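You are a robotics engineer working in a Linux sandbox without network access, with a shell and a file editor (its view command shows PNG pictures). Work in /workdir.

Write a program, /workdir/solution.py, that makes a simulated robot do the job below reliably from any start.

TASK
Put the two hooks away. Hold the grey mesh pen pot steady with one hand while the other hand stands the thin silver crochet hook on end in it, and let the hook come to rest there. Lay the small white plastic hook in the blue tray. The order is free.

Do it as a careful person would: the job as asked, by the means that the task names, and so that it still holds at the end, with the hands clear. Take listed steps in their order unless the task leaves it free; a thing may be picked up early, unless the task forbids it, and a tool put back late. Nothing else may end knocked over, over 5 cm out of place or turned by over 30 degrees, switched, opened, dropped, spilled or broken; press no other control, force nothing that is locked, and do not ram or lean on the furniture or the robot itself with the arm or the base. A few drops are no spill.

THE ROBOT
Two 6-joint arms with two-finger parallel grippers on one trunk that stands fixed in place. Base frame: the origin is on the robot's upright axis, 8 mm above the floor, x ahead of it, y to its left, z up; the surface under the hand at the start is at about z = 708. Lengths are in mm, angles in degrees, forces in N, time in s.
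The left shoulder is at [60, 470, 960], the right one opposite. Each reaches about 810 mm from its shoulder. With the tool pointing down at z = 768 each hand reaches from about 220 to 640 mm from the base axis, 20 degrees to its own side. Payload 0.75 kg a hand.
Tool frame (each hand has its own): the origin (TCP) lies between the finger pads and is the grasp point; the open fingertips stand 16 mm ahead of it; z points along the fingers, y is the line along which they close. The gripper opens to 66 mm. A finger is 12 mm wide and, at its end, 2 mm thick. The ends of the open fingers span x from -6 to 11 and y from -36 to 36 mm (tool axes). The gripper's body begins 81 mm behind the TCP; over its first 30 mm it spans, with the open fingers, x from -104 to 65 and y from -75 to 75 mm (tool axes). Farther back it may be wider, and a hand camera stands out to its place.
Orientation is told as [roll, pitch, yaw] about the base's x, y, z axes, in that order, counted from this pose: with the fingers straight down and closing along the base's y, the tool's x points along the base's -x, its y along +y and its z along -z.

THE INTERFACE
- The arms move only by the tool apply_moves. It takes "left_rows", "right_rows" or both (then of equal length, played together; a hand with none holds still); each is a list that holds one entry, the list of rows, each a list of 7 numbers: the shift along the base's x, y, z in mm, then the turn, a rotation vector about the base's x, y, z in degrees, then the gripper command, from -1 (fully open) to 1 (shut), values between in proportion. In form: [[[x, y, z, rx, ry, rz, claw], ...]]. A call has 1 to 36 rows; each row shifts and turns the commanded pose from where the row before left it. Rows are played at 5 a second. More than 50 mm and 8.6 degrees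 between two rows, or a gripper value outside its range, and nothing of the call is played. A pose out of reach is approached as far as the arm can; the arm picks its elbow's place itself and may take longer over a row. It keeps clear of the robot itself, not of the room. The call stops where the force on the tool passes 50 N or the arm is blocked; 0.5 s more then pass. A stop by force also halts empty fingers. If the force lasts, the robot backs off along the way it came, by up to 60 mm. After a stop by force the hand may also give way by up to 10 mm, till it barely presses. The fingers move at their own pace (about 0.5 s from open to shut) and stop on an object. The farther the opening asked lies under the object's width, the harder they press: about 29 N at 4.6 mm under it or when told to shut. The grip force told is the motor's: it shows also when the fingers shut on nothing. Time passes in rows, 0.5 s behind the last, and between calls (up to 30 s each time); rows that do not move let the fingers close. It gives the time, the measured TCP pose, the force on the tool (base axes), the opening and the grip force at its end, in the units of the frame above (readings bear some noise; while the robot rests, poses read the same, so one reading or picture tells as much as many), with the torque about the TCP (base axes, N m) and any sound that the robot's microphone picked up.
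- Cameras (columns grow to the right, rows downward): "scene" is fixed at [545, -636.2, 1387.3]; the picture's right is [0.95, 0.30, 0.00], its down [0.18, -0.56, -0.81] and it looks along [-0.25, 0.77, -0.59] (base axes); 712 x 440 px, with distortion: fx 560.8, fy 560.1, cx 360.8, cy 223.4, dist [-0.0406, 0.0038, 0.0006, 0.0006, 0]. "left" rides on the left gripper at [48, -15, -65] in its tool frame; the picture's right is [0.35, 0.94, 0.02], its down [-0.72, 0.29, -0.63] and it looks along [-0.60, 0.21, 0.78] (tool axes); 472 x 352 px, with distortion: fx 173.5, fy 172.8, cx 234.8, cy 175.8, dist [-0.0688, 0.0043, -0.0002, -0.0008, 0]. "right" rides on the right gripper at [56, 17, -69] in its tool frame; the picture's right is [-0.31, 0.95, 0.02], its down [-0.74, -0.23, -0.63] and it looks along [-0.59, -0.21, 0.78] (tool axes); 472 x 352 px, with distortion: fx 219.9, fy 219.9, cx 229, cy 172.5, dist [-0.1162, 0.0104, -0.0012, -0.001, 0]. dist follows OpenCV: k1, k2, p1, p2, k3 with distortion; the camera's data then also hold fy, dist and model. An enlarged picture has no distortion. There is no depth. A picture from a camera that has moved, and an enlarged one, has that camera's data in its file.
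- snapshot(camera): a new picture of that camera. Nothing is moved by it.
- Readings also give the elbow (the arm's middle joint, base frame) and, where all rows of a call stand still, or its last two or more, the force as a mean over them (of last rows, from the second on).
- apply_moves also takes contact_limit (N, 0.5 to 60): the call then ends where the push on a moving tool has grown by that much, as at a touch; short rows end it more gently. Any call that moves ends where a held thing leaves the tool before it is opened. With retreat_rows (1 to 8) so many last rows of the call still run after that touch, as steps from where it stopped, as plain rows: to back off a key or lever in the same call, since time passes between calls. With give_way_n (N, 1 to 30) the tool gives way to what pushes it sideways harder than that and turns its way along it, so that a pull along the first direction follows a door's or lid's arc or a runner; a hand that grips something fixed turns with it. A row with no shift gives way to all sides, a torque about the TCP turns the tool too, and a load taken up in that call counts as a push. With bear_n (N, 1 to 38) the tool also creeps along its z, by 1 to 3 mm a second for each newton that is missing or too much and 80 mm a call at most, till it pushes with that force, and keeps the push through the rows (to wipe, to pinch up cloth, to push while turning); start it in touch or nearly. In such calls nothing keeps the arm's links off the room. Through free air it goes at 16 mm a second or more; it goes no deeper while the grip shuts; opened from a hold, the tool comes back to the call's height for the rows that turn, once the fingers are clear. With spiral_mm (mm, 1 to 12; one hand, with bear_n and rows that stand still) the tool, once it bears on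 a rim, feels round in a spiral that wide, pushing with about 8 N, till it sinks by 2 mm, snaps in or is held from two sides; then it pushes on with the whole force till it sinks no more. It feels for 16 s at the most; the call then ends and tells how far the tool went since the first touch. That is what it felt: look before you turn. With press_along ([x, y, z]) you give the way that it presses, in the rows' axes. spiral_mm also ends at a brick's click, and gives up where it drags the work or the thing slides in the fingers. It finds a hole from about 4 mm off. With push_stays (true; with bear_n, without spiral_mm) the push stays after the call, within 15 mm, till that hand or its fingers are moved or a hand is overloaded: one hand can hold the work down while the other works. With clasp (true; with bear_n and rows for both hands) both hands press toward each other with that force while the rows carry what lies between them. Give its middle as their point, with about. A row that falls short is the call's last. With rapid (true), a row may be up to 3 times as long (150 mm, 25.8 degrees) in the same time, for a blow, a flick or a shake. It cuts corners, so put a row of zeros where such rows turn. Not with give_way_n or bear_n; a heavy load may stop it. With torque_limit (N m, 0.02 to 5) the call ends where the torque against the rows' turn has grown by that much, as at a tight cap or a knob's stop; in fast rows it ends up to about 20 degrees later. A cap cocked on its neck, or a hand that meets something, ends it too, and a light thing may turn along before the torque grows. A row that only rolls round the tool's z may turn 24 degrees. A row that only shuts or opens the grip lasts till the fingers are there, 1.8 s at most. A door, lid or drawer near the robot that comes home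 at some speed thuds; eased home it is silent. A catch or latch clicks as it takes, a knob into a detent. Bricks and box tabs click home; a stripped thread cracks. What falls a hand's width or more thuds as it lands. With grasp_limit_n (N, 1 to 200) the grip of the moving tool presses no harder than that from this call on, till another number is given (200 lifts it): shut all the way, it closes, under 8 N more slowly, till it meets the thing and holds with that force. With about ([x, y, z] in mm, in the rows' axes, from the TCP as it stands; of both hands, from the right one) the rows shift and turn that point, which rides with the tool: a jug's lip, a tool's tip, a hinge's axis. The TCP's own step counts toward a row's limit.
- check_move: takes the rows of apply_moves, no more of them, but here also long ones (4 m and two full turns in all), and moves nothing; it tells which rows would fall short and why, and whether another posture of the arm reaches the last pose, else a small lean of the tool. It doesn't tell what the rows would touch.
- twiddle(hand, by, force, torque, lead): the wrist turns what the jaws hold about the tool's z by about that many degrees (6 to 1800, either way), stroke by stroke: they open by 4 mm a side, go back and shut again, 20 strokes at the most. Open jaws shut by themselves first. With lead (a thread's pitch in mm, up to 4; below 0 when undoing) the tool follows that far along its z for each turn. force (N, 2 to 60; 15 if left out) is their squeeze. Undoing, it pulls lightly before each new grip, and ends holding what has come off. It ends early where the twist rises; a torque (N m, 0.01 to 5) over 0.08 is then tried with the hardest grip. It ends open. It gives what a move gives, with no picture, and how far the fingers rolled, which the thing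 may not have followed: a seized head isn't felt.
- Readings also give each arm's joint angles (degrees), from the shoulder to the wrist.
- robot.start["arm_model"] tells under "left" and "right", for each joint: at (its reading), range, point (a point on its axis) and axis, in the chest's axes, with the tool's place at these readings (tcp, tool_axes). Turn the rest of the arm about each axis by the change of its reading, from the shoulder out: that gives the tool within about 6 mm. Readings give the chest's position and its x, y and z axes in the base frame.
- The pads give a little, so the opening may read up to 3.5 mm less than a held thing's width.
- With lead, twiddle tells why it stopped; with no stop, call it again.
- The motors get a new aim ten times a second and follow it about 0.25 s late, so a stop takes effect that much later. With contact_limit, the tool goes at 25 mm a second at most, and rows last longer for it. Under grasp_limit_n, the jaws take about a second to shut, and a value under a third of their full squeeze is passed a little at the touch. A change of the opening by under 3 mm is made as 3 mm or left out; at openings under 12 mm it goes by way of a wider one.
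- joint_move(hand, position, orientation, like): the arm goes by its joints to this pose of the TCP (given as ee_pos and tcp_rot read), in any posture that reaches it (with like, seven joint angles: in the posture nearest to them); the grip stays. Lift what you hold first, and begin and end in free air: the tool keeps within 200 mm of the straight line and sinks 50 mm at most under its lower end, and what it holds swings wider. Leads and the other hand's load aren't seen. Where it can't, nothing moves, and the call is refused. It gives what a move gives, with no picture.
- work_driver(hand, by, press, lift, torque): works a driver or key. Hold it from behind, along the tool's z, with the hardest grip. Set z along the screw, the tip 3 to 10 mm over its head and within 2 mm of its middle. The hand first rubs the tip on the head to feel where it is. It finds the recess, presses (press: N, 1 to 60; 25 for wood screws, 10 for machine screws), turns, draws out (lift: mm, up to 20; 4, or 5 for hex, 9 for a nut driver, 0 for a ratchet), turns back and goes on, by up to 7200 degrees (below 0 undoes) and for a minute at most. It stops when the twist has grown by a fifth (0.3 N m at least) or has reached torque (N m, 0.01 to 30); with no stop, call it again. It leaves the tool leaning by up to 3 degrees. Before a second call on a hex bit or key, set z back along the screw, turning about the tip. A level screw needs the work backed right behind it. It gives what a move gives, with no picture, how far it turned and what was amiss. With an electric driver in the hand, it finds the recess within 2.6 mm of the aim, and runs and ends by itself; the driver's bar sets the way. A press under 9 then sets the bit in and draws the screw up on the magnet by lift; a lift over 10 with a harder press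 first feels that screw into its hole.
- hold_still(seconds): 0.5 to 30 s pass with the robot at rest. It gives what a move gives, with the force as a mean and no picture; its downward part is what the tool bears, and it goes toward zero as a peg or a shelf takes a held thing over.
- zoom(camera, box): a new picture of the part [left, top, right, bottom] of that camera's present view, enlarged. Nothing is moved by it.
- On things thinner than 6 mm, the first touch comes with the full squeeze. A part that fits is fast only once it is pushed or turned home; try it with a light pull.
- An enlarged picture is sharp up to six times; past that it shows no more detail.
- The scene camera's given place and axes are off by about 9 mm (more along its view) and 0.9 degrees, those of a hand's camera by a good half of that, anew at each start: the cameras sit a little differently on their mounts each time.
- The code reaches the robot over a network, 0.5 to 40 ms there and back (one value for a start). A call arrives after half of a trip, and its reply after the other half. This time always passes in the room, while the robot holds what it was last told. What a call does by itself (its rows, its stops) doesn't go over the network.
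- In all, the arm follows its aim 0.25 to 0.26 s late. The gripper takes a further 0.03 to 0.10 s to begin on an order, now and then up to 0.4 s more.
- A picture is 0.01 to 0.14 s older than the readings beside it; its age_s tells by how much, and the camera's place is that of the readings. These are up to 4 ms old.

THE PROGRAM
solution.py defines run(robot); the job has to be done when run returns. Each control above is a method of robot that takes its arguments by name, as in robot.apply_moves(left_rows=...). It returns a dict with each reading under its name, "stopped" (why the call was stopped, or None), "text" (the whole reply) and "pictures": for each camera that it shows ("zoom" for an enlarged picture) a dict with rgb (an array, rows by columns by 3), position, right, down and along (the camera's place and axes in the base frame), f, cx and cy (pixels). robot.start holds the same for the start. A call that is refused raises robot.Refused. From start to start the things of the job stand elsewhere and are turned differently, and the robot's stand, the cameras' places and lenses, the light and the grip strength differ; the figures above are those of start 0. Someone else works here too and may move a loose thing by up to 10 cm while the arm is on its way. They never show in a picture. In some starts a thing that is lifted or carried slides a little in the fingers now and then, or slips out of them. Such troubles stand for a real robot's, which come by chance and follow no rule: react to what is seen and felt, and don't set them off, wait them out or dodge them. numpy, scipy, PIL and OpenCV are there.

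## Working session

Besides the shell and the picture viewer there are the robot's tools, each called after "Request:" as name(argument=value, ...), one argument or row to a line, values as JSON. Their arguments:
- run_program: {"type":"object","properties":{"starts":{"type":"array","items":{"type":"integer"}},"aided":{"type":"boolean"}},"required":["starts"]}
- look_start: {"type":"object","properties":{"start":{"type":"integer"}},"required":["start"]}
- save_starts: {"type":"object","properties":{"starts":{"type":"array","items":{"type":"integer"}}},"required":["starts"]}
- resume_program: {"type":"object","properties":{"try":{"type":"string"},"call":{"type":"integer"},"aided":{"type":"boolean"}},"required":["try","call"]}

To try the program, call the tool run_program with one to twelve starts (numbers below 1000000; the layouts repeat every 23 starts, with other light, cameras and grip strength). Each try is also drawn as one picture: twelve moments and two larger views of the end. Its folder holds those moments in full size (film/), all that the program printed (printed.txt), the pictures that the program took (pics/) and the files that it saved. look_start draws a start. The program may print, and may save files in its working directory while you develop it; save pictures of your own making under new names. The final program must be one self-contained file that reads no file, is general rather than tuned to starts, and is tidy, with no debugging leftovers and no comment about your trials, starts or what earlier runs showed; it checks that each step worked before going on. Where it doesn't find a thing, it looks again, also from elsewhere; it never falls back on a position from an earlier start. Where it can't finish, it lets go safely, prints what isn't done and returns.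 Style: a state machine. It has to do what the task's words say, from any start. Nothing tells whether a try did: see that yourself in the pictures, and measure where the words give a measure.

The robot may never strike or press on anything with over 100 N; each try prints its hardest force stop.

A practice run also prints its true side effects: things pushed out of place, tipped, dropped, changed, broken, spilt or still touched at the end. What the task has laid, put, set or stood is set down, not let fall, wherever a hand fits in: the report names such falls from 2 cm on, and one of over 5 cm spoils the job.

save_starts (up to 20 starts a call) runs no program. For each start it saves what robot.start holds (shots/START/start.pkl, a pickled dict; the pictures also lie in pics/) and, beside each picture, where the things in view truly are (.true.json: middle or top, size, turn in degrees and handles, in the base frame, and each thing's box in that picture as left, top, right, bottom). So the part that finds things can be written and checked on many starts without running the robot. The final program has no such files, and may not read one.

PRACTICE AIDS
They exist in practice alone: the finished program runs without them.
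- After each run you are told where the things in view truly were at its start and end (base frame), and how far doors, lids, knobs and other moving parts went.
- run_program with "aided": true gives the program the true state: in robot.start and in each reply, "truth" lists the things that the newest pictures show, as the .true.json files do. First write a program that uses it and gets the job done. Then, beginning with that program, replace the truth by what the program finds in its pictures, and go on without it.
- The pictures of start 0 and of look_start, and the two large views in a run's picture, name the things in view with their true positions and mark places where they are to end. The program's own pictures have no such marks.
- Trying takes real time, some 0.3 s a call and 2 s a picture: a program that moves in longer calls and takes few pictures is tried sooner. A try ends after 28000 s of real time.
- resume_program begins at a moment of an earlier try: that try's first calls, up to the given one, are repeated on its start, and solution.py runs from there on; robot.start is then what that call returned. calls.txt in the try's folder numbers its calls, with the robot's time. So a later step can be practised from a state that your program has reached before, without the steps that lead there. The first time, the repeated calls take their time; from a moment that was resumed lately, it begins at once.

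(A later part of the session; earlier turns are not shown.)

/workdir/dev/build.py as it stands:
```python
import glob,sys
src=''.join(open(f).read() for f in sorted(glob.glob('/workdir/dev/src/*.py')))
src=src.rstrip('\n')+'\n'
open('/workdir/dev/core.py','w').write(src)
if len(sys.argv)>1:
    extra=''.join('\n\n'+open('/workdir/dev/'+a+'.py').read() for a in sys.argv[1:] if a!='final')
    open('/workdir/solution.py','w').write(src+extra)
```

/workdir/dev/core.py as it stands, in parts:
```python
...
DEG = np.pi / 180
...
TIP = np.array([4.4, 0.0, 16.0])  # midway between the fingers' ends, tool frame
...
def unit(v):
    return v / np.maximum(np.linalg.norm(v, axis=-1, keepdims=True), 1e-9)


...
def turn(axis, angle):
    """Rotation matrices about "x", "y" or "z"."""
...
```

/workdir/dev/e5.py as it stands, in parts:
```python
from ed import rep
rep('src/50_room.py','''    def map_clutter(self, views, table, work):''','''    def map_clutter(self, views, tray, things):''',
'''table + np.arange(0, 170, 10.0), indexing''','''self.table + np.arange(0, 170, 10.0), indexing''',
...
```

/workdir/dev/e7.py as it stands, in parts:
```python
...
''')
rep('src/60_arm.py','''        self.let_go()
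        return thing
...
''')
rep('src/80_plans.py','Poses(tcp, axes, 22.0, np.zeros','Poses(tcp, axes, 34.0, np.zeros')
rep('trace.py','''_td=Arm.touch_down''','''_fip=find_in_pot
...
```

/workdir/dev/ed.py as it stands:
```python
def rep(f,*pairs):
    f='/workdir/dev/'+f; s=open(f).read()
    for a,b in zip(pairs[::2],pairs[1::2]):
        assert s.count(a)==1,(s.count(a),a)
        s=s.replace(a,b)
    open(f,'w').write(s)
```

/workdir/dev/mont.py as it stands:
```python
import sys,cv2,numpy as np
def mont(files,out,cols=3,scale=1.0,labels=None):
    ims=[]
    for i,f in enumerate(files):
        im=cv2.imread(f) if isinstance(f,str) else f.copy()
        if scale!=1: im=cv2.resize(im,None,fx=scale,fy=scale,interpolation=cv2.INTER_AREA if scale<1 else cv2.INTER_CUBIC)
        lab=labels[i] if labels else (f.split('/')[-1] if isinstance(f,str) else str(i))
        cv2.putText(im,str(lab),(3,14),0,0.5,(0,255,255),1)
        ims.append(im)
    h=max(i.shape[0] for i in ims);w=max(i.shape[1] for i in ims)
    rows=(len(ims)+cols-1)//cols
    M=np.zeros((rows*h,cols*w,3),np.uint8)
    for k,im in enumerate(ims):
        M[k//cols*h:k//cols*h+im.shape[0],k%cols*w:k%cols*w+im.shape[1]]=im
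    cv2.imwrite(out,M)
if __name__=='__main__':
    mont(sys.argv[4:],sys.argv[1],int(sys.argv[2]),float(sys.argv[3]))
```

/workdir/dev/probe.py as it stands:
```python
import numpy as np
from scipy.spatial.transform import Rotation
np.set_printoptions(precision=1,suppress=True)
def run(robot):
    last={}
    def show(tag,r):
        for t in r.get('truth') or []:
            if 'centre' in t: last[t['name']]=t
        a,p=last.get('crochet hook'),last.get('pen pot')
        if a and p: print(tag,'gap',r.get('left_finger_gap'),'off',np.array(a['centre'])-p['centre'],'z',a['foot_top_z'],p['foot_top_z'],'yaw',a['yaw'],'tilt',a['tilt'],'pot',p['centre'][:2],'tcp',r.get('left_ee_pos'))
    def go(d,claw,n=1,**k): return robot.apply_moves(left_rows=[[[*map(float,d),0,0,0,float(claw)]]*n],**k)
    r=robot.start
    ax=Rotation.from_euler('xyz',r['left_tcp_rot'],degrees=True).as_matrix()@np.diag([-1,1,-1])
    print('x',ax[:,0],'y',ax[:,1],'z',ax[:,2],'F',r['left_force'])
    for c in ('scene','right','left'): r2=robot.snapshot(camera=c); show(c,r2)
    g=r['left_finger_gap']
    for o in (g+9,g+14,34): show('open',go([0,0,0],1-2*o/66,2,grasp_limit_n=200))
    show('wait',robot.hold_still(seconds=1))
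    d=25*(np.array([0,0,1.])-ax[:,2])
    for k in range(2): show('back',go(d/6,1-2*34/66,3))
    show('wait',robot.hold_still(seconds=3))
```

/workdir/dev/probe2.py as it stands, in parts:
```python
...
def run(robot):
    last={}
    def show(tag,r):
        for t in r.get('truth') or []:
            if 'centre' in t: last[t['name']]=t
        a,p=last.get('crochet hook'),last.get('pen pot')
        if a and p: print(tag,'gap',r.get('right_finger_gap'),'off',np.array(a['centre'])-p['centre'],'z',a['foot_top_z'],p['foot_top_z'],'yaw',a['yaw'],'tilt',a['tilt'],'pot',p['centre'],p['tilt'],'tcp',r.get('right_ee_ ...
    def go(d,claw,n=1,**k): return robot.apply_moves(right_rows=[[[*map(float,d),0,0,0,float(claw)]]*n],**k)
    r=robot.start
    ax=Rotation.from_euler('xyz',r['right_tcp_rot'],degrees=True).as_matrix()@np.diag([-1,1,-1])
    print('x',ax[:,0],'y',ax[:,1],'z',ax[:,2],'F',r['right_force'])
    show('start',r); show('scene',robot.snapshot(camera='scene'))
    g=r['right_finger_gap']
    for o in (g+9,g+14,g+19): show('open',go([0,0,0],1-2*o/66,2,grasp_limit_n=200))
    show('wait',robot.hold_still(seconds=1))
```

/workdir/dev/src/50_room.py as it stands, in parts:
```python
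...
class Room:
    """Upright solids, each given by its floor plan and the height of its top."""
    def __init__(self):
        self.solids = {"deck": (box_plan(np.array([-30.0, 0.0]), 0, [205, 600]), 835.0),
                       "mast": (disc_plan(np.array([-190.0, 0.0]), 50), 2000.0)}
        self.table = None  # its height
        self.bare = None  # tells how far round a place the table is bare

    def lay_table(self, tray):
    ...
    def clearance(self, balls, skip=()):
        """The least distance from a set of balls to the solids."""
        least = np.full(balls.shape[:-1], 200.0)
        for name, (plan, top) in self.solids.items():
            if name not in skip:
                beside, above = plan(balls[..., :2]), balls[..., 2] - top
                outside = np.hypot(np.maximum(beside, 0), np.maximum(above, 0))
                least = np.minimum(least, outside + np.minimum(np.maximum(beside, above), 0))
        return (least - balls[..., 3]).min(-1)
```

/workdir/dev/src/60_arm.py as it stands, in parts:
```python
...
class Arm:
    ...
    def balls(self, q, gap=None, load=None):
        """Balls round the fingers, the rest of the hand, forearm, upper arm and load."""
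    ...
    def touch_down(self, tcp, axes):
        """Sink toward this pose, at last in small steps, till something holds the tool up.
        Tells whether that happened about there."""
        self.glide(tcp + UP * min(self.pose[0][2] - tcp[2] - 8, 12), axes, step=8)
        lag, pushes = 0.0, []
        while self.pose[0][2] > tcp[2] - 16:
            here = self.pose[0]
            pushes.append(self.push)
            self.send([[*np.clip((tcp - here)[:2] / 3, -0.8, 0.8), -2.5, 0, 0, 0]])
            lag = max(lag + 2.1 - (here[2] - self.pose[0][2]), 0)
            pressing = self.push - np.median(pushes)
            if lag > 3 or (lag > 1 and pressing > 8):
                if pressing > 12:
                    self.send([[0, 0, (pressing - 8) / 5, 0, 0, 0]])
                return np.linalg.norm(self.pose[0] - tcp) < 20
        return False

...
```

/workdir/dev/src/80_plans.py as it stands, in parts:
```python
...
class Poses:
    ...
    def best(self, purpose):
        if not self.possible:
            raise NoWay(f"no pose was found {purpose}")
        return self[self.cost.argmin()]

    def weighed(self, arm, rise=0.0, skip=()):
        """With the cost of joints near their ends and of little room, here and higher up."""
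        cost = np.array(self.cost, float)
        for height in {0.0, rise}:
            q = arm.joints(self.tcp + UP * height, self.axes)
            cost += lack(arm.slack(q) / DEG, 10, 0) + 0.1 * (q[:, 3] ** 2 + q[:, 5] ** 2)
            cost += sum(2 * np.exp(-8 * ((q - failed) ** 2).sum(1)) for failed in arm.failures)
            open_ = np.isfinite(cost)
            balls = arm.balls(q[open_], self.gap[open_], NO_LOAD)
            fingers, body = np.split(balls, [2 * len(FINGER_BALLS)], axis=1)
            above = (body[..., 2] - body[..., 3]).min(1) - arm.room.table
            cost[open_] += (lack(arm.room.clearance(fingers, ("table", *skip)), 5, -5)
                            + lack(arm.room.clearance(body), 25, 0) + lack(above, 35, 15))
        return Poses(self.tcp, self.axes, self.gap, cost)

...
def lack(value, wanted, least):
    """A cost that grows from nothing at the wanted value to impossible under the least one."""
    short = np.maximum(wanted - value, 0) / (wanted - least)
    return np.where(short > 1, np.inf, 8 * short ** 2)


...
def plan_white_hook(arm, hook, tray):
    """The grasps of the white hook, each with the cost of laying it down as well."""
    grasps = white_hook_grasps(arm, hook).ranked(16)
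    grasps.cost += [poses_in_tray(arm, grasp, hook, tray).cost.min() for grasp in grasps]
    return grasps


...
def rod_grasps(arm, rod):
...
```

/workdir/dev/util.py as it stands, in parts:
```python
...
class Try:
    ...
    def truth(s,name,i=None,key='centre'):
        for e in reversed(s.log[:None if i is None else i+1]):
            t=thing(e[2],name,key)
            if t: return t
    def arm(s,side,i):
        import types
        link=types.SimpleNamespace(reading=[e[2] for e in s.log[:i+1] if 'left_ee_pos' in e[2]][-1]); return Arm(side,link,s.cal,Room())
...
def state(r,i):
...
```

Request:
resume_program(
  try="031_start1019",
  call=116,
)

```text
start 1019: the program ran to its end; ended at 215 s after 9 calls; force stops 0; side effects: pot is still touched; picture: runs/036_start1019/film.png
truly, at the start (base frame, mm): pen pot middle [459.0, -111.0, 870.0], turned -10.0 degrees; crochet hook middle [494.0, 269.0, 824.0], turned -2.0 degrees; pot top [459.0, -111.0, 825.0], turned -10.0 degrees; white printed hook middle [403.0, 166.0, 836.0], turned -56.0 degrees; blue parts tray top [486.0, 67.0, 824.0], turned 19.0 degrees; blue parts tray middle [486.0, 67.0, 836.0], turned 109.0 degrees; kitchen scale tare button middle [642.0, 177.0, 842.0], slid to -0.0 (shut 0.0, open 2.0); press heater switch middle [622.0, -171.0, 857.0], turned to -12.0 degrees (shut -12.0, open 12.0); press plug middle [670.0, 33.0, 866.0], turned -7.0 degrees
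truly, at the end (base frame, mm): pen pot middle [457.0, -111.0, 870.0], turned -8.0 degrees; crochet hook middle [494.0, 269.0, 824.0], turned -2.0 degrees; pot top [457.0, -110.0, 825.0], turned -8.0 degrees; white printed hook middle [487.0, 66.0, 840.0], turned -56.0 degrees; blue parts tray top [486.0, 67.0, 824.0], turned 19.0 degrees; kitchen scale tare button middle [642.0, 177.0, 842.0], slid to -0.0 (shut 0.0, open 2.0); blue parts tray middle [486.0, 67.0, 836.0], turned 109.0 degrees; press heater switch middle [622.0, -171.0, 857.0], turned to -12.0 degrees (shut -12.0, open 12.0); press cord middle [666.0, -77.0, 843.0]; kitchen scale middle [741.0, 224.0, 831.0], turned -97.0 degrees; insert press middle [675.0, -242.0, 936.0], turned -7.0 degrees; press plug middle [670.0, 33.0, 866.0], turned -7.0 degrees; press handle middle [683.0, -265.0, 974.0], slid to -0.0 (shut 0.0, open 48.0); blue mounting block middle [591.0, -362.0, 832.0], turned -7.0 degrees; plate cleaner bottle middle [675.0, 431.0, 942.0], turned -158.0 degrees; bed glue pot middle [783.0, 366.0, 843.0], turned -81.0 degrees
truly, parts that move: kitchen scale tare button slides from 0 (shut) to 2 (open) mm: -0 at the start, -0 to -0 on the way, -0 at the end; press heater switch turns from -12 (shut) to 12 (open) degrees: -12 at the start, -12 to -12 on the way, -12 at the end; press handle slides from 0 (shut) to 48 (open) mm: -0 at the start, -0 to -0 on the way, -0 at the end; dryer start key slides from 0 (shut) to 2 (open) mm: -0 at the start, -0 to -0 on the way, -0 at the end; dryer lid turns from 0 (shut) to 100 (open) degrees: -0 at the start, -0 to -0 on the way, -0 at the end; dryer heat dial turns from 0 (shut) to 90 (open) degrees: 0 at the start, 0 to 0 on the way, 0 at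 the end
[518.6, 223.8, 851.0] [11.8, -7.4, 3.0] [30.5, 49.8, 0.0, 52.3, -5.9, 89.7, -31.2]
[518.9, 223.8, 849.0] [11.7, -6.7, 3.8]
[519.6, 223.4, 848.1] [9.2, -5.3, 3.8]
[519.5, 223.5, 846.6] [7.1, -4.6, 3.8]
[519.4, 223.4, 845.1] [3.2, -0.6, 5.1]
[519.5, 223.4, 842.9] [6.7, -4.4, 4.3]
[519.9, 223.2, 841.3] [5.0, -3.0, 6.3]
[520.1, 223.0, 838.7] [6.1, -3.6, 5.3]
[520.4, 223.1, 838.3] [17.7, -10.7, 14.2]
[520.5, 223.1, 838.3] [10.3, -6.3, 14.1]
```

Request:
resume_program(
  try="035_start560019",
  call=165,
)

```text
start 560019: the program ran to its end; ended at 272 s after 9 calls; force stops 0; side effects: scale was pushed out of place; pot is still touched; scale is still touched; picture: runs/037_start560019/film.png
truly, at the start (base frame, mm): pen pot middle [396.0, 74.0, 777.0], turned 70.0 degrees; crochet hook middle [324.0, 347.0, 731.0], turned -81.0 degrees; pot top [396.0, 74.0, 733.0], turned 70.0 degrees; white printed hook middle [321.0, 238.0, 744.0], turned -17.0 degrees; blue parts tray top [423.0, 244.0, 733.0], turned -101.0 degrees; press handle middle [590.0, -29.0, 867.0], slid to -0.0 (shut 0.0, open 43.0); press heater switch middle [522.0, 47.0, 762.0], turned to -12.0 degrees (shut -12.0, open 12.0); brass insert middle [466.0, -129.0, 750.0], slid to 0.0 (shut 0.0, open 5.0); blue mounting block middle [466.0, -129.0, 739.0], turned -2.0 degrees; insert press middle [579.0, -9.0, 833.0], turned 2.0 degrees; plate cleaner bottle trigger middle [484.0, 589.0, 904.0], turned to -0.0 degrees (shut 0.0, open 20.0); press cord middle [549.0, 138.0, 748.0]; dryer start key middle [533.0, -183.0, 770.0], slid to -0.0 (shut 0.0, open 1.0); blue parts tray middle [423.0, 244.0, 743.0], turned -11.0 degrees; press plug middle [538.0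, 237.0, 770.0], turned 2.0 degrees; plate cleaner bottle middle [454.0, 587.0, 838.0], turned -178.0 degrees
truly, at the end (base frame, mm): pen pot middle [389.0, 72.0, 777.0], turned 77.0 degrees; crochet hook middle [405.0, 343.0, 731.0], turned -81.0 degrees; pot top [389.0, 72.0, 733.0], turned 77.0 degrees; white printed hook middle [423.0, 243.0, 749.0], turned -17.0 degrees; blue parts tray top [423.0, 244.0, 733.0], turned -101.0 degrees; kitchen scale tare button middle [480.0, 366.0, 746.0], slid to -0.0 (shut 0.0, open 2.0); kitchen scale middle [569.0, 408.0, 760.0], turned -98.0 degrees; blue parts tray middle [423.0, 244.0, 743.0], turned -11.0 degrees; press heater switch middle [522.0, 47.0, 762.0], turned to -12.0 degrees (shut -12.0, open 12.0); press plug middle [538.0, 237.0, 770.0], turned 2.0 degrees; brass insert middle [466.0, -129.0, 750.0], slid to 0.0 (shut 0.0, open 5.0); press cord middle [549.0, 138.0, 748.0]; blue mounting block middle [466.0, -129.0, 739.0], turned -2.0 degrees; press handle middle [590.0, -29.0, 867.0], slid to -0.0 (shut 0.0, open 43.0); insert press middle [579.0, -9.0, 833.0], turned 2.0 degrees; plate cleaner bottle middle [454.0, 587.0, 838.0], turned -178.0 degrees
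truly, parts that move: press handle slides from 0 (shut) to 43 (open) mm: -0 at the start, -0 to -0 on the way, -0 at the end; press heater switch turns from -12 (shut) to 12 (open) degrees: -12 at the start, -12 to -12 on the way, -12 at the end; brass insert slides from 0 (shut) to 5 (open) mm: 0 at the start, 0 to 0 on the way, 0 at the end; plate cleaner bottle trigger turns from 0 (shut) to 20 (open) degrees: -0 at the start, -0 to -0 on the way, -0 at the end; dryer start key slides from 0 (shut) to 1 (open) mm: -0 at the start, -0 to -0 on the way, -0 at the end; kitchen scale tare button slides from 0 (shut) to 2 (open) mm: -0 at the start, -0 to -0 on the way, -0 at the end; dryer heat dial turns from 0 (shut) to 90 (open) degrees: 0 at the start, 0 to 0 on the way, 0 at the end; dryer lid turns from 0 (shut) to 100 (open) degrees: -0 at the start, -0 to -0 on the way, -0 at the end
[443.2, 376.8, 754.3] [-12.1, 1.3, 5.5] [6.0, 39.8, 0.0, 95.8, 17.3, 62.8, 33.8]
[443.2, 376.7, 752.1] [-11.3, 0.8, 4.9]
[444.3, 376.9, 750.2] [-11.0, 2.1, 6.2]
[444.4, 376.9, 750.1] [-7.8, 1.8, 9.5]
[444.6, 376.8, 750.0] [-12.6, 2.7, 14.2]
[444.8, 376.8, 749.9] [-13.6, 3.5, 18.6]
[444.9, 376.6, 749.7] [-11.9, 3.3, 21.3]
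[445.1, 376.5, 749.6] [-17.1, 4.2, 26.5]
[442.8, 376.4, 745.2] [-17.1, 4.3, 23.8]
[441.5, 376.8, 742.5] [-20.7, 5.4, 28.1]
```

```bash
cd /workdir/dev && python3 build.py final && cmp final_031.py ../solution.py && echo restored
```

```text
restored
```

```bash
cd /workdir/dev && sed -n 765,811p ../solution.py; sed -n 227,232p ../solution.py;  sed -n 1652,1678p ../solution.py; python3 - <<'E'
from util import *
d='/workdir/runs/035_start560019/pics/'
ims=[cv2.resize(cv2.imread(glob.glob(d+f'{n}_*.png')[0]),(472,352)) for n in (183,184,187)]
fs=[f for f in sorted(glob.glob(d+'*.png')) if int(f.split('/')[-1][:3])>220][:3]
ims+=[cv2.resize(cv2.imread(f),(472,352)) for f in fs]
mont(ims,'/workdir/tmp/a.png',3,0.8,['183','184','187']+[f.split('/')[-1] for f in fs])
E
```

```text
# --------------------------------------------------------------------------------------
# What the arms have to keep clear of
# --------------------------------------------------------------------------------------

TALLEST = 245  # nothing near the work stands higher above the table


def box_plan(centre, yaw, half):
    """The signed distance to a rectangle on the floor plan."""
    axes = turn("z", yaw)[:2, :2]

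    def distance(xy):
        over = np.abs((xy - centre[:2]) @ axes) - half
        return np.linalg.norm(np.maximum(over, 0), axis=-1) + np.minimum(over.max(-1), 0)
    return distance


def disc_plan(centre, radius):
    return lambda xy: np.linalg.norm(xy - centre[:2], axis=-1) - radius


def wall_of(plan, thickness):
    return lambda xy: np.abs(plan(xy) + thickness / 2) - thickness / 2


def grid_plan(origin, cell, taken):
    distance = (ndimage.distance_transform_edt(~taken) - 0.5) * cell

    def lookup(xy):
        return ndimage.map_coordinates(distance, np.moveaxis((xy - origin) / cell, -1, 0),
                                       order=1, mode="nearest")
    return lookup


def count_views(views, points):
    """In how many views each point lies in front of plain background, and in front of green."""
    free, green = np.zeros((2,) + points.shape[:-1])
    for view in views:
        colours, uv = view.colours(), view.project(points)
        uv[(points - view.position) @ view.axes[:, 2] < 30] = -9
        even = np.linalg.norm(slopes(np.log(colours[..., 2] + 0.05)), axis=-1) < 0.03
        plain = even & (colours[..., 1] < 0.2) & (colours[..., 2] > 0.55)
        plain = cv2.morphologyEx(np.uint8(plain | tinted(colours, *TRAY_HUES)), cv2.MORPH_OPEN,
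                                 cv2.getStructuringElement(cv2.MORPH_ELLIPSE, (9, 9)))
        free += sample(np.float32(plain), uv)
        green += sample(np.float32(tinted(colours, 100, 185)), uv)
    return free, green
def tinted(colours, low, high):
    """Where the hue lies between low and high."""
    hue, saturation, value = np.moveaxis(colours, -1, 0)
    return (hue > low) & (hue < high) & (saturation > 0.24) & (value > 0.2)


    def confirm(self, arm, kind, near):
        thing = self.things[kind]
        self.face(arm, thing, near)
        find = self.examine(arm.side, thing, 24)
        if find.score < SURE:
            find = max(find, self.examine(arm.side, find, 6), key=lambda find: find.score)
        if find.score < CONFIRMED:
            self.misses.append(thing)
            raise Setback(f"the {kind.NAME} is not where it was seen")
        return self.note(find)

    def last_look(self, arm, kind):
        """The thing as the hand sees it from just above, where parts of it are out of sight."""
        thing = self.things[kind]
        edges = Edges(self.eyes.zoom(arm.side, thing.corners, 8 * DEG))
        grounds = self.room.table + np.array([-3, 0, 3] if kind is Pot else [0])
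        finds = [thing.fitted(edges, ground) for ground in grounds]
        for find in finds:
            outline = find.local_outline(edges.view)
            seen = arm.sees(edges.view, find.placed(outline[0]))
            matches = find.match(edges, 0.7, outline)[0, seen]
            find.score = matches.sum() / max(len(matches), len(seen) / 4)
        find = max(finds, key=lambda find: find.score)
        if find.score < CONFIRMED:
            raise Setback(f"the {kind.NAME} is no longer under the hand")
        return self.note(find)
```

View /workdir/tmp/a.png

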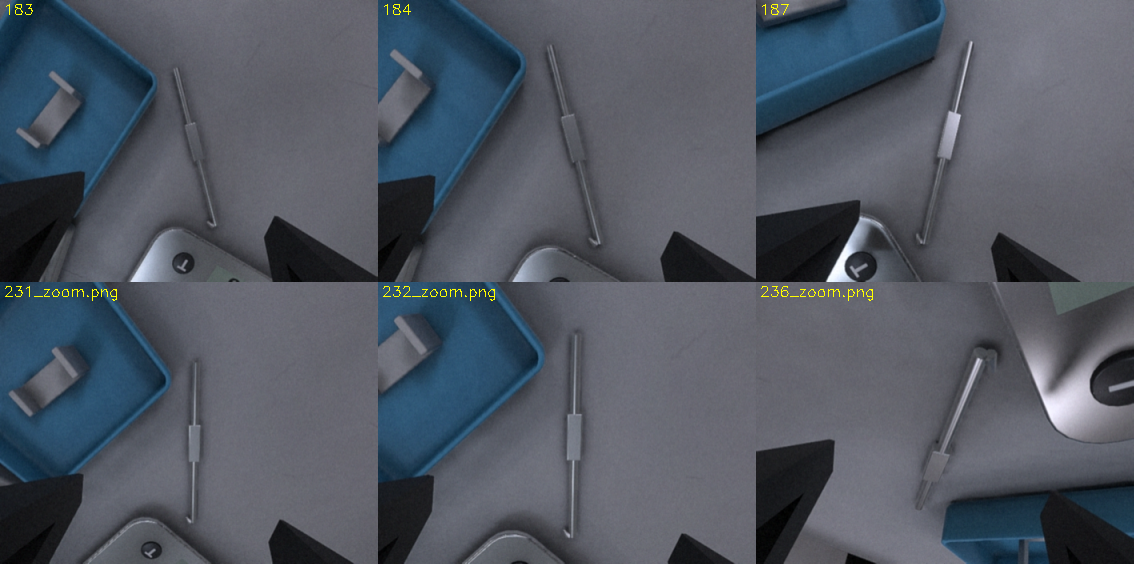

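```bash
cd /workdir/dev && cat > t38.py <<'E'
from util import *
import re
rows=[]
for d in sorted(sum((glob.glob(f'/workdir/runs/{g}_*') for g in sys.argv[1:]),[])):
    if not os.path.exists(d+'/out.txt'): continue
    L=open(d+'/out.txt').read().split('\n')
    for k,l in enumerate(L):
        if '] touch_down' not in l: continue
        off,st,F=[np.array(x.split(),float) for x in re.findall(r'\[([^\]]*)\]',l)[1:4]]
        what='pick' if 'close_on' in L[k+1] else 'stand' if 'peek' in L[k-1] else 'lay'
        lag=0
        for s in st[1:]: lag=max(lag+2.1-s,0)
        rows.append((what,d.split('/')[-1][-9:],off[2],lag,F[-1]-np.median(F[:-1]),F.max()-np.median(F[:-1]),st[1:],F))
for w in('pick','stand','lay'):
    R=[r for r in rows if r[0]==w]; print(w,len(R),'off pct',np.percentile([r[2] for r in R],[0,10,50,90,100]),'press',np.percentile([r[4] for r in R],[0,10,50,90,100]))
    for r in R:
        if r[4]<4.2 and r[5]<8: print('  ',r[1],f'off {r[2]:.1f} press {r[4]:.1f}',r[6][-5:],len(r[6]))
ims=[];labs=[]
for d in sorted(glob.glob('/workdir/runs/030_*'))[:6]:
    r=Try(d); i=[i for i,t,k in r.notes if t=='survey'][0]; L,R,room,things=state(r,i)
    xy=np.stack(np.meshgrid(np.arange(200,800,2.),np.arange(-100,700,2.),indexing='ij'),-1)
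    im=cv2.cvtColor(np.uint8(np.clip(room.bare(xy)*4+40,0,255)),cv2.COLOR_GRAY2BGR)
    P=lambda c:(int((c[1]+100)/2),int((c[0]-200)/2))
    t=r.truth('kitchen scale'); c=np.array(t['centre'])+np.array([[1,1,0],[1,-1,0],[-1,-1,0],[-1,1,0]])*np.array(t['size'])/2@turn('z',t['yaw']*DEG).T
    cv2.polylines(im,[np.int32([P(x) for x in c])],True,(0,0,255)); cv2.circle(im,P(things['CrochetHook'].centre),4,(0,160,0),-1)
    ims.append(im); labs.append(str(r.n))
print(t)
mont(ims,'/workdir/tmp/a.png',3,0.8,labs)
E
python3 t38.py 020 021 022 023 024 025 026 027 029 030
```

```text
pick 43 off pct [-4.7 -2.6 -1.   1.   1.6] press [ 2.2  7.4  9.8 11.9 14.8]
   5_start53 off -1.0 press 2.2 [4.1 1.4 2.7 1.1 0.1] 6
   start2001 off -0.1 press 4.1 [ 2.4  2.2  2.5 -0.   0.1] 7
stand 40 off pct [-5.3 -2.8 -0.1  2.1  4.3] press [ 1.3  1.8  3.  10.1 14.7]
   5_start50 off 1.5 press 1.6 [2.6 2.8 2.2 0.1 0.1] 6
   5_start51 off -1.8 press 2.5 [3.2 2.5 3.1 0.3 0.2] 10
   5_start52 off -1.2 press 3.4 [ 2.2  2.1  0.5  1.  -0. ] 9
   5_start53 off -5.1 press 2.7 [ 4.2  2.4  2.2 -0.   0.1] 12
   5_start56 off -1.4 press 2.6 [1.4 3.9 1.1 0.1 0.2] 10
   5_start57 off -2.7 press 3.8 [ 4.4  2.5  1.7 -0.1  0.1] 7
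   5_start59 off 1.1 press 2.6 [2.6 3.8 2.1 0.4 0.2] 7
   5_start60 off -0.2 press 1.6 [3.8 2.4 4.  0.7 0.2] 7
   6_start62 off -5.3 press 3.8 [1.4 2.3 3.6 0.1 0.4] 11
   6_start63 off 2.8 press 2.6 [ 3.5  1.7  2.4 -0.   0.1] 8
   6_start66 off -0.1 press 2.4 [ 2.4  3.5  2.   0.1 -0. ] 8
   6_start67 off -2.6 press 1.3 [1.7 2.6 3.2 1.  0.1] 9
   6_start68 off 0.5 press 2.6 [ 2.7  2.7  2.4  0.3 -0. ] 9
   6_start69 off 4.3 press 3.6 [1.9 2.7 1.4 0.1 0.1] 5
   6_start70 off -0.1 press 2.0 [ 4.7  3.4  2.4 -0.   0.1] 5
   6_start80 off 1.9 press 3.1 [ 2.   3.3  2.9  0.1 -0.1] 10
   7_start63 off 1.5 press 3.3 [1.1 3.  2.9 0.3 0.2] 7
   7_start65 off -0.1 press 3.0 [2.  2.9 2.1 0.1 0.4] 9
   7_start66 off -0.1 press 3.0 [3.  1.8 2.2 0.5 0.1] 8
   start1006 off 0.8 press 3.0 [ 3.1  1.8  2.9  0.4 -0. ] 9
   start2000 off 3.1 press 1.8 [2.7 2.5 3.2 0.6 0.3] 9
   start2001 off 0.9 press 2.6 [ 2.8  1.7  1.9 -0.1 -0. ] 6
   start2002 off -3.2 press 1.8 [2.9 1.9 2.9 0.1 0.2] 12
   start2003 off 0.7 press 2.6 [2.3 2.6 1.  0.4 0.1] 10
   start2004 off 3.4 press 1.9 [2.2 3.9 3.  0.5 0.1] 8
   start2005 off 1.7 press 3.2 [2.3 2.  2.7 0.1 0.1] 10
   start2006 off -1.7 press 2.6 [1.5 3.4 1.3 0.3 0.1] 10
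   start2007 off 2.0 press 2.3 [2.4 2.2 2.2 0.5 0.1] 9
   start2008 off -0.2 press 3.6 [1.3 4.2 2.8 0.3 0.2] 5
   start2009 off -0.9 press 2.1 [2.7 2.3 2.9 0.6 0.2] 10
lay 38 off pct [-1.3  0.6  1.   6.6 12.8] press [-0.4  1.6  7.  10.8 12.1]
   5_start53 off 1.0 press 0.9 [1.9 3.4 3.2 0.5 0.4] 9
   5_start56 off 0.4 press 3.1 [ 2.2  2.7  2.2 -0.2  0.1] 10
   5_start60 off 12.8 press -0.4 [0.5 0.5] 2
   6_start68 off 12.4 press 2.8 [ 0.2 -0. ] 2
   6_start69 off 1.3 press 2.6 [2.8 2.1 3.1 0.6 0.2] 5
   6_start80 off 1.1 press 2.0 [4.  3.8 1.6 0.1 0.1] 9
   start2000 off 7.2 press 0.4 [ 1.2 -0.4] 2
   start2000 off -1.3 press 2.9 [ 2.1  2.5  3.  -0.   0.1] 6
   start2001 off 11.4 press -0.1 [0.3] 1
   start2003 off 0.7 press 3.8 [ 2.6  3.4  3.1 -0.   0.2] 7
{'name': 'kitchen scale', 'centre': [597.0, 386.0, 735.0], 'size': [161.0, 209.0, 17.0], 'yaw': -87.0, 'tilt': 0, 'foot_top_z': [727.0, 744.0]}
```

View /workdir/tmp/a.png

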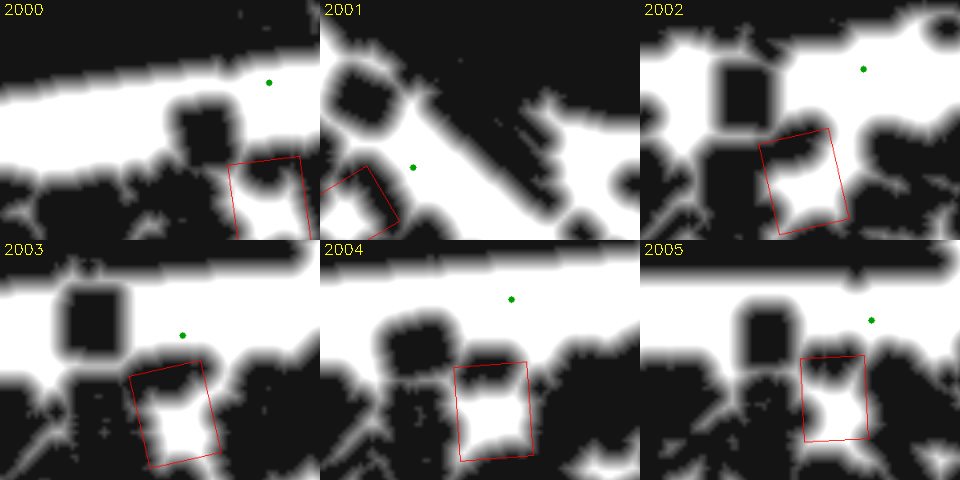

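```bash
cd /workdir/dev && cp -r src src_035 && python3 - <<'E'
from ed import rep
rep('src/60_arm.py','''        Tells whether that happened about there."""''','''        Tells whether that happened about there. Well above it a halt has to last longer to
        count, as it may be no more than a sticking joint."""''',
'''            pressing = self.push - np.median(pushes)
            if lag > 3 or (lag > 1 and pressing > 8):''','''            halt = lag / (2.5 if here[2] > tcp[2] + 5 else 1)
            pressing = self.push - np.median(pushes)
            if halt > 3 or (halt > 1 and pressing > 8):''')
rep('src/50_room.py','''        self.bare = None  # tells how far round a place the table is bare
''','''        self.bare = lambda xy: 0.0  # tells how far round a place the table is seen to be bare
''','''        return (least - balls[..., 3]).min(-1)
''','''        return (least - balls[..., 3]).min(-1)

    def overhang(self, balls):
        """How far a set of balls reaches into where flat things may lie, which have no solids."""
        apart = np.maximum(self.bare(balls[..., :2]) - 8, balls[..., 2] - self.table - 22)
        return np.maximum(balls[..., 3] - apart, 0).max(-1)
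''')
rep('src/80_plans.py','''            cost[open_] += (lack(arm.room.clearance(fingers, ("table", *skip)), 5, -5)
''','''            cost[open_] += (lack(arm.room.clearance(fingers, ("table", *skip)), 5, -5)
                            + arm.room.overhang(fingers) / 3
''')
E
python3 build.py; cat > t39.py <<'E'
from util import *
oh=Room.overhang
for d in sorted(sum((glob.glob(f'/workdir/runs/{g}_*') for g in sys.argv[1:]),[])):
    r=Try(d); i=[i for i,t,k in r.notes if t=='survey'][0]; L,R,room,things=state(r,i); out=[]
    if len(things)<3: continue
    for f in (lambda s,b:0*oh(s,b),oh):
        Room.overhang=f
        a=plan_white_hook(L,things['WhiteHook'],r.cal.tray); b=rod_grasps(L,things['CrochetHook'])
        out.append([x.best('') if x.possible else None for x in (a,b)])
    print(r.n,*[f'{np.linalg.norm(a.tcp-b.tcp):.0f}mm/{b.cost-a.cost:.1f}' for a,b in zip(*out) if a],end=' | ')
E
python3 t39.py 026 030; echo; cd ../runs; python3 - <<'E'
import glob
for s in ('1022','275903','918254','1021','1023'):
    L=[l.split() for l in open(f'035_start{s}/calls.txt')]; n=[k for k,l in enumerate(L) if l[3]=='hold_still'][0]
    print(s,n+1,' '.join(f'{float(b[1])-float(a[1]):.1f}' for a,b in zip(L[n-18:n],L[n-17:n+1])))
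E
```

```text
62 0mm/5.9 0mm/0.0 | 63 0mm/5.4 0mm/0.0 | 64 0mm/3.0 0mm/0.0 | 65 0mm/2.6 0mm/0.0 | 66 0mm/2.8 2mm/1.5 | 67 0mm/2.2 0mm/0.0 | 68 0mm/2.4 0mm/0.0 | 69 0mm/2.5 0mm/0.0 | 70 0mm/4.5 0mm/0.0 | 80 0mm/2.5 0mm/0.0 | 2000 3mm/2.2 0mm/0.0 | 2001 0mm/2.5 0mm/0.0 | 2002 0mm/4.5 0mm/0.0 | 2003 3mm/2.0 0mm/0.0 | 2004 3mm/1.9 0mm/0.0 | 2005 0mm/3.0 0mm/0.0 | 2006 0mm/2.6 0mm/0.0 | 2007 0mm/2.1 0mm/0.0 | 2008 0mm/2.4 0mm/0.0 | 2009 0mm/3.1 0mm/0.0 | 
1022 194 10.2 2.7 0.7 0.9 3.7 0.7 0.7 0.8 0.7 0.7 0.7 0.9 0.7 0.7 1.1 1.1 1.2 1.5
275903 157 1.1 1.5 8.6 0.7 3.5 0.8 0.7 0.7 0.8 0.7 0.7 0.7 0.8 0.7 1.1 1.2 1.1 1.5
918254 147 0.7 3.9 0.7 0.9 0.7 0.7 0.7 0.7 0.7 0.7 0.7 0.7 0.8 0.6 1.4 0.9 1.1 1.5
1021 213 0.7 0.8 0.7 0.7 0.7 0.7 0.7 0.7 0.7 0.7 0.7 0.8 0.7 0.7 0.9 0.9 1.1 1.5
1023 161 0.7 0.8 0.7 0.7 0.8 0.7 0.7 0.8 0.7 0.7 0.7 0.8 0.7 0.7 1.2 0.9 1.1 1.6
```

```bash
cd /workdir/dev && python3 - <<'E'
s=open('probe.py').read()
s=s.replace("for c in ('scene','right','left'): r2=robot.snapshot(camera=c); show(c,r2)","show('start',r)").replace(""",'pot',p['centre'][:2],'tcp',r.get('left_ee_pos'))""",",'tcp',np.array(r['left_ee_pos'])+16*ax[:,2]-p['centre'] if tag=='start' else '')").replace("    show('wait',robot.hold_still(seconds=3))\n","")
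open('probe.py','w').write(s)
E
cp probe.py ../solution.py
```

```text
(no output)
```

Request:
resume_program(
  try="035_start1022",
  call=190,
  aided=true,
)

```text
start 1022: the program ran to its end; ended at 288 s after 6 calls; force stops 0; side effects: pot is still touched; crochet hook does not stay where it was left; picture: runs/038_start1022/film.png
truly, at the start (base frame, mm): pen pot middle [357.0, -121.0, 850.0], turned 108.0 degrees; crochet hook middle [499.0, 369.0, 805.0], turned -137.0 degrees; pot top [357.0, -121.0, 806.0], turned 108.0 degrees; white printed hook middle [424.0, 240.0, 817.0], turned -19.0 degrees; blue parts tray top [454.0, 98.0, 805.0], turned 27.0 degrees; blue parts tray middle [454.0, 98.0, 816.0], turned 117.0 degrees; press heater switch middle [614.0, -144.0, 838.0], turned to -12.0 degrees (shut -12.0, open 12.0); blue mounting block middle [533.0, -325.0, 813.0], turned 28.0 degrees; kitchen scale tare button middle [600.0, 223.0, 822.0], slid to -0.0 (shut 0.0, open 2.0); press handle middle [675.0, -235.0, 952.0], slid to -0.0 (shut 0.0, open 47.0); press cord middle [656.0, -51.0, 823.0]; press plug middle [659.0, 57.0, 846.0], turned -6.0 degrees
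truly, at the end (base frame, mm): pen pot middle [357.0, -122.0, 853.0], turned 109.0 degrees; crochet hook middle [331.0, -115.0, 868.0], turned -73.0 degrees; pot top [355.0, -126.0, 810.0], turned 109.0 degrees; white printed hook middle [456.0, 95.0, 821.0], turned -20.0 degrees; blue parts tray top [454.0, 98.0, 805.0], turned 27.0 degrees; blue parts tray middle [454.0, 98.0, 816.0], turned 117.0 degrees; press heater switch middle [614.0, -144.0, 838.0], turned to -12.0 degrees (shut -12.0, open 12.0); press cord middle [656.0, -51.0, 823.0]; blue mounting block middle [533.0, -325.0, 813.0], turned 28.0 degrees; press plug middle [659.0, 57.0, 846.0], turned -6.0 degrees; insert press middle [667.0, -213.0, 915.0], turned -6.0 degrees; press handle middle [675.0, -235.0, 952.0], slid to -0.0 (shut 0.0, open 47.0); kitchen scale tare button middle [600.0, 223.0, 822.0], slid to -0.0 (shut 0.0, open 2.0); dryer plug middle [753.0, 47.0, 846.0], turned -6.0 degrees
truly, parts that move: press heater switch turns from -12 (shut) to 12 (open) degrees: -12 at the start, -12 to -12 on the way, -12 at the end; kitchen scale tare button slides from 0 (shut) to 2 (open) mm: -0 at the start, -0 to -0 on the way, -0 at the end; press handle slides from 0 (shut) to 47 (open) mm: -0 at the start, -0 to -0 on the way, -0 at the end; dryer lid turns from 0 (shut) to 100 (open) degrees: -0 at the start, -0 to -0 on the way, -0 at the end; plate cleaner bottle trigger turns from 0 (shut) to 20 (open) degrees: -0 at the start, -0 to -0 on the way, -0 at the end
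x [-0.1  0.1 -1. ] y [0.2 1.  0.1] z [ 1.  -0.2 -0.1] F [-2.7, 22.7, 4.6]
start gap 3.8 off [-25.   4.  16.] z [807.0, 931.0] [801.0, 906.0] yaw -88.0 tilt 83 tcp [-23.5   5.1  68.9]
open gap 12.8 off [-27.   6.  15.] z [807.0, 930.0] [801.0, 906.0] yaw -79.0 tilt 83 tcp 
open gap 17.7 off [-26.   7.  15.] z [807.0, 930.0] [801.0, 906.0] yaw -73.0 tilt 84 tcp 
open gap 33.6 off [-26.   7.  15.] z [807.0, 930.0] [801.0, 906.0] yaw -73.0 tilt 84 tcp 
wait gap 33.6 off [-26.   7.  15.] z [807.0, 930.0] [801.0, 906.0] yaw -73.0 tilt 84 tcp 
back gap 33.6 off [-26.   7.  15.] z [807.0, 930.0] [801.0, 906.0] yaw -73.0 tilt 84 tcp 
back gap 33.6 off [-26.   7.  15.] z [807.0, 930.0] [801.0, 906.0] yaw -73.0 tilt 84 tcp
```

Request:
resume_program(
  try="035_start275903",
  call=153,
  aided=true,
)

```text
start 275903: the program ran to its end; ended at 247 s after 6 calls; force stops 0; side effects: pot is still touched; picture: runs/039_start275903/film.png
truly, at the start (base frame, mm): pen pot middle [241.0, 41.0, 769.0], turned 117.0 degrees; crochet hook middle [377.0, 397.0, 727.0], turned 85.0 degrees; pot top [241.0, 41.0, 728.0], turned 117.0 degrees; white printed hook middle [372.0, 279.0, 738.0], turned -165.0 degrees; blue parts tray top [387.0, 144.0, 727.0], turned 109.0 degrees; press heater switch middle [495.0, -17.0, 757.0], turned to -12.0 degrees (shut -12.0, open 12.0); press handle middle [557.0, -96.0, 862.0], slid to -0.0 (shut 0.0, open 43.0); blue parts tray middle [387.0, 144.0, 737.0], turned -161.0 degrees; press cord middle [527.0, 71.0, 744.0]; blue mounting block middle [421.0, -171.0, 734.0], turned 44.0 degrees; insert press middle [548.0, -77.0, 828.0], turned -2.0 degrees; press plug middle [523.0, 171.0, 765.0], turned -2.0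 degrees; plate cleaner bottle trigger middle [509.0, 498.0, 899.0], turned to -0.0 degrees (shut 0.0, open 20.0); dryer plug middle [610.0, 168.0, 765.0], turned -2.0 degrees; plate cleaner bottle middle [480.0, 506.0, 833.0], turned 165.0 degrees; kitchen scale tare button middle [472.0, 302.0, 743.0], slid to -0.0 (shut 0.0, open 2.0)
truly, at the end (base frame, mm): pen pot middle [239.0, 42.0, 770.0], turned 118.0 degrees; crochet hook middle [240.0, 45.0, 775.0], turned -171.0 degrees; pot top [239.0, 42.0, 729.0], turned 118.0 degrees; white printed hook middle [387.0, 142.0, 742.0], turned -164.0 degrees; blue parts tray top [387.0, 144.0, 727.0], turned 109.0 degrees; blue parts tray middle [387.0, 144.0, 737.0], turned -161.0 degrees; press heater switch middle [495.0, -17.0, 757.0], turned to -12.0 degrees (shut -12.0, open 12.0); press cord middle [527.0, 71.0, 744.0]; blue mounting block middle [421.0, -171.0, 734.0], turned 44.0 degrees; press plug middle [523.0, 171.0, 765.0], turned -2.0 degrees; kitchen scale tare button middle [472.0, 302.0, 743.0], slid to -0.0 (shut 0.0, open 2.0); press handle middle [557.0, -96.0, 862.0], slid to -0.0 (shut 0.0, open 43.0); insert press middle [548.0, -77.0, 828.0], turned -2.0 degrees; dryer plug middle [610.0, 168.0, 765.0], turned -2.0 degrees; kitchen scale middle [564.0, 338.0, 733.0], turned -101.0 degrees; dryer cord middle [670.0, -56.0, 734.0]
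truly, parts that move: press heater switch turns from -12 (shut) to 12 (open) degrees: -12 at the start, -12 to -12 on the way, -12 at the end; press handle slides from 0 (shut) to 43 (open) mm: -0 at the start, -0 to -0 on the way, -0 at the end; plate cleaner bottle trigger turns from 0 (shut) to 20 (open) degrees: -0 at the start, -0 to -0 on the way, -0 at the end; kitchen scale tare button slides from 0 (shut) to 2 (open) mm: -0 at the start, -0 to -0 on the way, -0 at the end; dryer lid turns from 0 (shut) to 100 (open) degrees: -0 at the start, -0 to -0 on the way, -0 at the end
x [-0.5  0.2  0.8] y [ 0.1  1.  -0.2] z [-0.9 -0.1 -0.5] F [-9.5, 11.6, 5.0]
start gap 3.2 off [-11.  19.  13.] z [726.0, 837.0] [725.0, 813.0] yaw 105.0 tilt 107 tcp [ 5.5 27.4 47.3]
open gap 11.9 off [2. 4. 7.] z [727.0, 825.0] [725.0, 813.0] yaw -178.0 tilt 106 tcp 
open gap 16.2 off [1. 3. 6.] z [723.0, 826.0] [725.0, 814.0] yaw -170.0 tilt 100 tcp 
open gap 32.8 off [0. 3. 5.] z [724.0, 827.0] [724.0, 815.0] yaw -170.0 tilt 102 tcp 
wait gap 32.8 off [0. 3. 5.] z [724.0, 827.0] [724.0, 815.0] yaw -170.0 tilt 102 tcp 
back gap 34.2 off [1. 3. 5.] z [724.0, 827.0] [725.0, 814.0] yaw -171.0 tilt 101 tcp 
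back gap 34.2 off [1. 3. 5.] z [724.0, 827.0] [725.0, 814.0] yaw -171.0 tilt 101 tcp
```

Request:
resume_program(
  try="035_start918254",
  call=143,
  aided=true,
)

```text
start 918254: the program ran to its end; ended at 239 s after 6 calls; force stops 0; side effects: pot is still touched; picture: runs/040_start918254/film.png
truly, at the start (base frame, mm): pen pot middle [410.0, -107.0, 869.0], turned 72.0 degrees; crochet hook middle [437.0, 358.0, 819.0], turned 151.0 degrees; white printed hook middle [332.0, 411.0, 832.0], turned -8.0 degrees; blue parts tray top [406.0, 129.0, 819.0], turned -91.0 degrees; plate cleaner bottle trigger middle [604.0, 543.0, 1009.0], turned to -0.0 degrees (shut 0.0, open 20.0); plate cleaner bottle middle [574.0, 556.0, 936.0], turned 156.0 degrees; blue parts tray middle [406.0, 129.0, 830.0], turned -1.0 degrees; kitchen scale tare button middle [560.0, 259.0, 836.0], slid to -0.0 (shut 0.0, open 2.0); kitchen scale middle [636.0, 337.0, 826.0], turned -77.0 degrees; lid middle [670.0, 511.0, 859.0], turned -45.0 degrees; bed glue pot middle [670.0, 511.0, 839.0], turned -45.0 degrees; press plug middle [624.0, 146.0, 861.0], turned 5.0 degrees; press heater switch middle [617.0, -64.0, 852.0], turned to -12.0 degrees (shut -12.0, open 12.0); press cord middle [642.0, 37.0, 837.0]; white printed plaque middle [546.0, 739.0, 822.0], turned -19.0 degrees; blue misprinted cube middle [728.0, 590.0, 824.0], turned 63.0 degrees
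truly, at the end (base frame, mm): pen pot middle [411.0, -107.0, 869.0], turned 72.0 degrees; crochet hook middle [410.0, -105.0, 874.0], turned -10.0 degrees; pot top [411.0, -107.0, 820.0], turned 72.0 degrees; white printed hook middle [407.0, 128.0, 836.0], turned -7.0 degrees; blue parts tray top [406.0, 129.0, 819.0], turned -91.0 degrees; press heater switch middle [617.0, -64.0, 852.0], turned to -12.0 degrees (shut -12.0, open 12.0); blue parts tray middle [406.0, 129.0, 830.0], turned -1.0 degrees; press cord middle [642.0, 37.0, 837.0]; press plug middle [624.0, 146.0, 861.0], turned 5.0 degrees; insert press middle [684.0, -123.0, 931.0], turned 5.0 degrees; kitchen scale tare button middle [560.0, 259.0, 836.0], slid to -0.0 (shut 0.0, open 2.0); dryer cord middle [815.0, -85.0, 826.0]; spool dryer middle [741.0, -387.0, 856.0], turned 5.0 degrees; purple mounting block middle [813.0, -220.0, 827.0], turned 5.0 degrees
truly, parts that move: plate cleaner bottle trigger turns from 0 (shut) to 20 (open) degrees: -0 at the start, -0 to -0 on the way, -0 at the end; kitchen scale tare button slides from 0 (shut) to 2 (open) mm: -0 at the start, -0 to -0 on the way, -0 at the end; press heater switch turns from -12 (shut) to 12 (open) degrees: -12 at the start, -12 to -12 on the way, -12 at the end; press handle slides from 0 (shut) to 48 (open) mm: -0 at the start, -0 to -0 on the way, -0 at the end
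x [ 0.1  0.3 -1. ] y [ 1.  -0.3 -0. ] z [-0.3 -0.9 -0.3] F [-7.3, 5.8, 2.9]
start gap 4.4 off [ 7. 16. 16.] z [817.0, 953.0] [816.0, 922.0] yaw -25.0 tilt 101 tcp [ 6.2 20.1 67.7]
open gap 13.4 off [-1.  2.  5.] z [817.0, 931.0] [816.0, 922.0] yaw -10.0 tilt 126 tcp 
open gap 18.4 off [-1.  2.  5.] z [817.0, 931.0] [816.0, 922.0] yaw -10.0 tilt 126 tcp 
open gap 34.4 off [-1.  2.  5.] z [817.0, 931.0] [816.0, 922.0] yaw -10.0 tilt 126 tcp 
wait gap 34.4 off [-1.  2.  5.] z [817.0, 931.0] [816.0, 922.0] yaw -10.0 tilt 126 tcp 
back gap 34.4 off [-1.  2.  5.] z [817.0, 931.0] [816.0, 922.0] yaw -10.0 tilt 126 tcp 
back gap 34.4 off [-1.  2.  5.] z [817.0, 931.0] [816.0, 922.0] yaw -10.0 tilt 126 tcp
```

```bash
cd /workdir/dev && python3 build.py final && python3 lint.py ../solution.py
```

```text
undefined set()
unused ['__lt__', '__getitem__']
unused attrs []
unknown self attrs set()
long [] lines 2024
```

```bash
cd /workdir/dev && cat > t40.py <<'E'
from util import *
R=[]
for d in sorted(sum((glob.glob(f'/workdir/runs/{g}_*') for g in sys.argv[1:]),[])):
    if not os.path.exists(d+'/log.pkl'): continue
    r=Try(d)
    for i in [i for i,t,k in r.notes if t=='hold_pot']:
        side='left' if 'left_rows' in r.log[i][1] else 'right'; tcp,ax=r.arm(side,i).pose
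        a,b=r.truth('pen pot',i-1),r.truth('pen pot',i); tip=tcp+ax@TIP; H=a['size'][2]
        u=unit((tip-a['centre'])*[1,1,0]); s=np.array(b['centre'])-a['centre']
        R.append((b['tilt'],f"{r.n}: tilt{b['tilt']} lean{np.degrees(np.arccos(-ax[2,2])):.0f} depth{a['centre'][2]+H/2-tip[2]:.0f} out{s@u:.0f} up{s[2]:.0f} gap{r.log[i][2][side+'_finger_gap']}"))
print(np.bincount([t for t,_ in R])); print(*[x for t,x in sorted(R,reverse=True)[:22]],sep=' | ')
E
python3 t40.py 025 026 027 029 030
```

```text
[32 12  3]
51: tilt2 lean30 depth12 out0 up1 gap3.1 | 50: tilt2 lean30 depth17 out-1 up1 gap5.9 | 2007: tilt2 lean30 depth13 out1 up2 gap4.3 | 70: tilt1 lean30 depth11 out1 up1 gap3.5 | 65: tilt1 lean20 depth12 out0 up0 gap3.4 | 63: tilt1 lean30 depth16 out2 up1 gap4.2 | 63: tilt1 lean30 depth14 out-0 up1 gap3.8 | 56: tilt1 lean30 depth9 out0 up0 gap3.2 | 51: tilt1 lean20 depth15 out-3 up1 gap4.7 | 2008: tilt1 lean40 depth11 out1 up1 gap3.4 | 2008: tilt1 lean30 depth5 out-2 up1 gap2.6 | 2007: tilt1 lean30 depth9 out1 up1 gap4.3 | 2006: tilt1 lean30 depth10 out0 up1 gap3.8 | 2002: tilt1 lean30 depth10 out1 up1 gap3.4 | 2000: tilt1 lean50 depth15 out-1 up1 gap7.2 | 80: tilt0 lean30 depth9 out1 up0 gap4.9 | 69: tilt0 lean30 depth12 out1 up0 gap5.5 | 68: tilt0 lean50 depth14 out1 up0 gap7.6 | 67: tilt0 lean30 depth8 out0 up0 gap2.7 | 66: tilt0 lean30 depth14 out1 up0 gap4.9 | 66: tilt0 lean30 depth13 out-1 up0 gap4.3 | 65: tilt0 lean20 depth10 out0 up0 gap3.7
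```

```bash
cd /workdir/dev && cat > probe4.py <<'E'
import numpy as np
from scipy.spatial.transform import Rotation
np.set_printoptions(precision=2,suppress=True)
def run(robot):
    def show(tag,r):
        for p in r.get('truth') or []:
            if p['name']=='pen pot' and 'centre' in p: print(tag,'gap',r.get('right_finger_gap'),p['centre'],'tilt',p['tilt'],r.get('right_ee_pos')); break
    def go(d,claw,n=1,**k): return robot.apply_moves(right_rows=[[[*map(float,d),0,0,0,float(claw)]]*n],**k)
    r=robot.start
    ax=Rotation.from_euler('xyz',r['right_tcp_rot'],degrees=True).as_matrix()@np.diag([-1,1,-1])
    print('y',ax[:,1],'z',ax[:,2]); show('start',r); robot.snapshot(camera='right')
    show('shut',go([0,0,0],1,2,grasp_limit_n=7)); robot.snapshot(camera='right')
    show('wait',robot.hold_still(seconds=30))
    show('open',go([0,0,0],1-26/66,2,grasp_limit_n=7))
    show('shut',go([0,0,0],1,2,grasp_limit_n=7))
E
cp probe4.py ../solution.py
```

```text
(no output)
```

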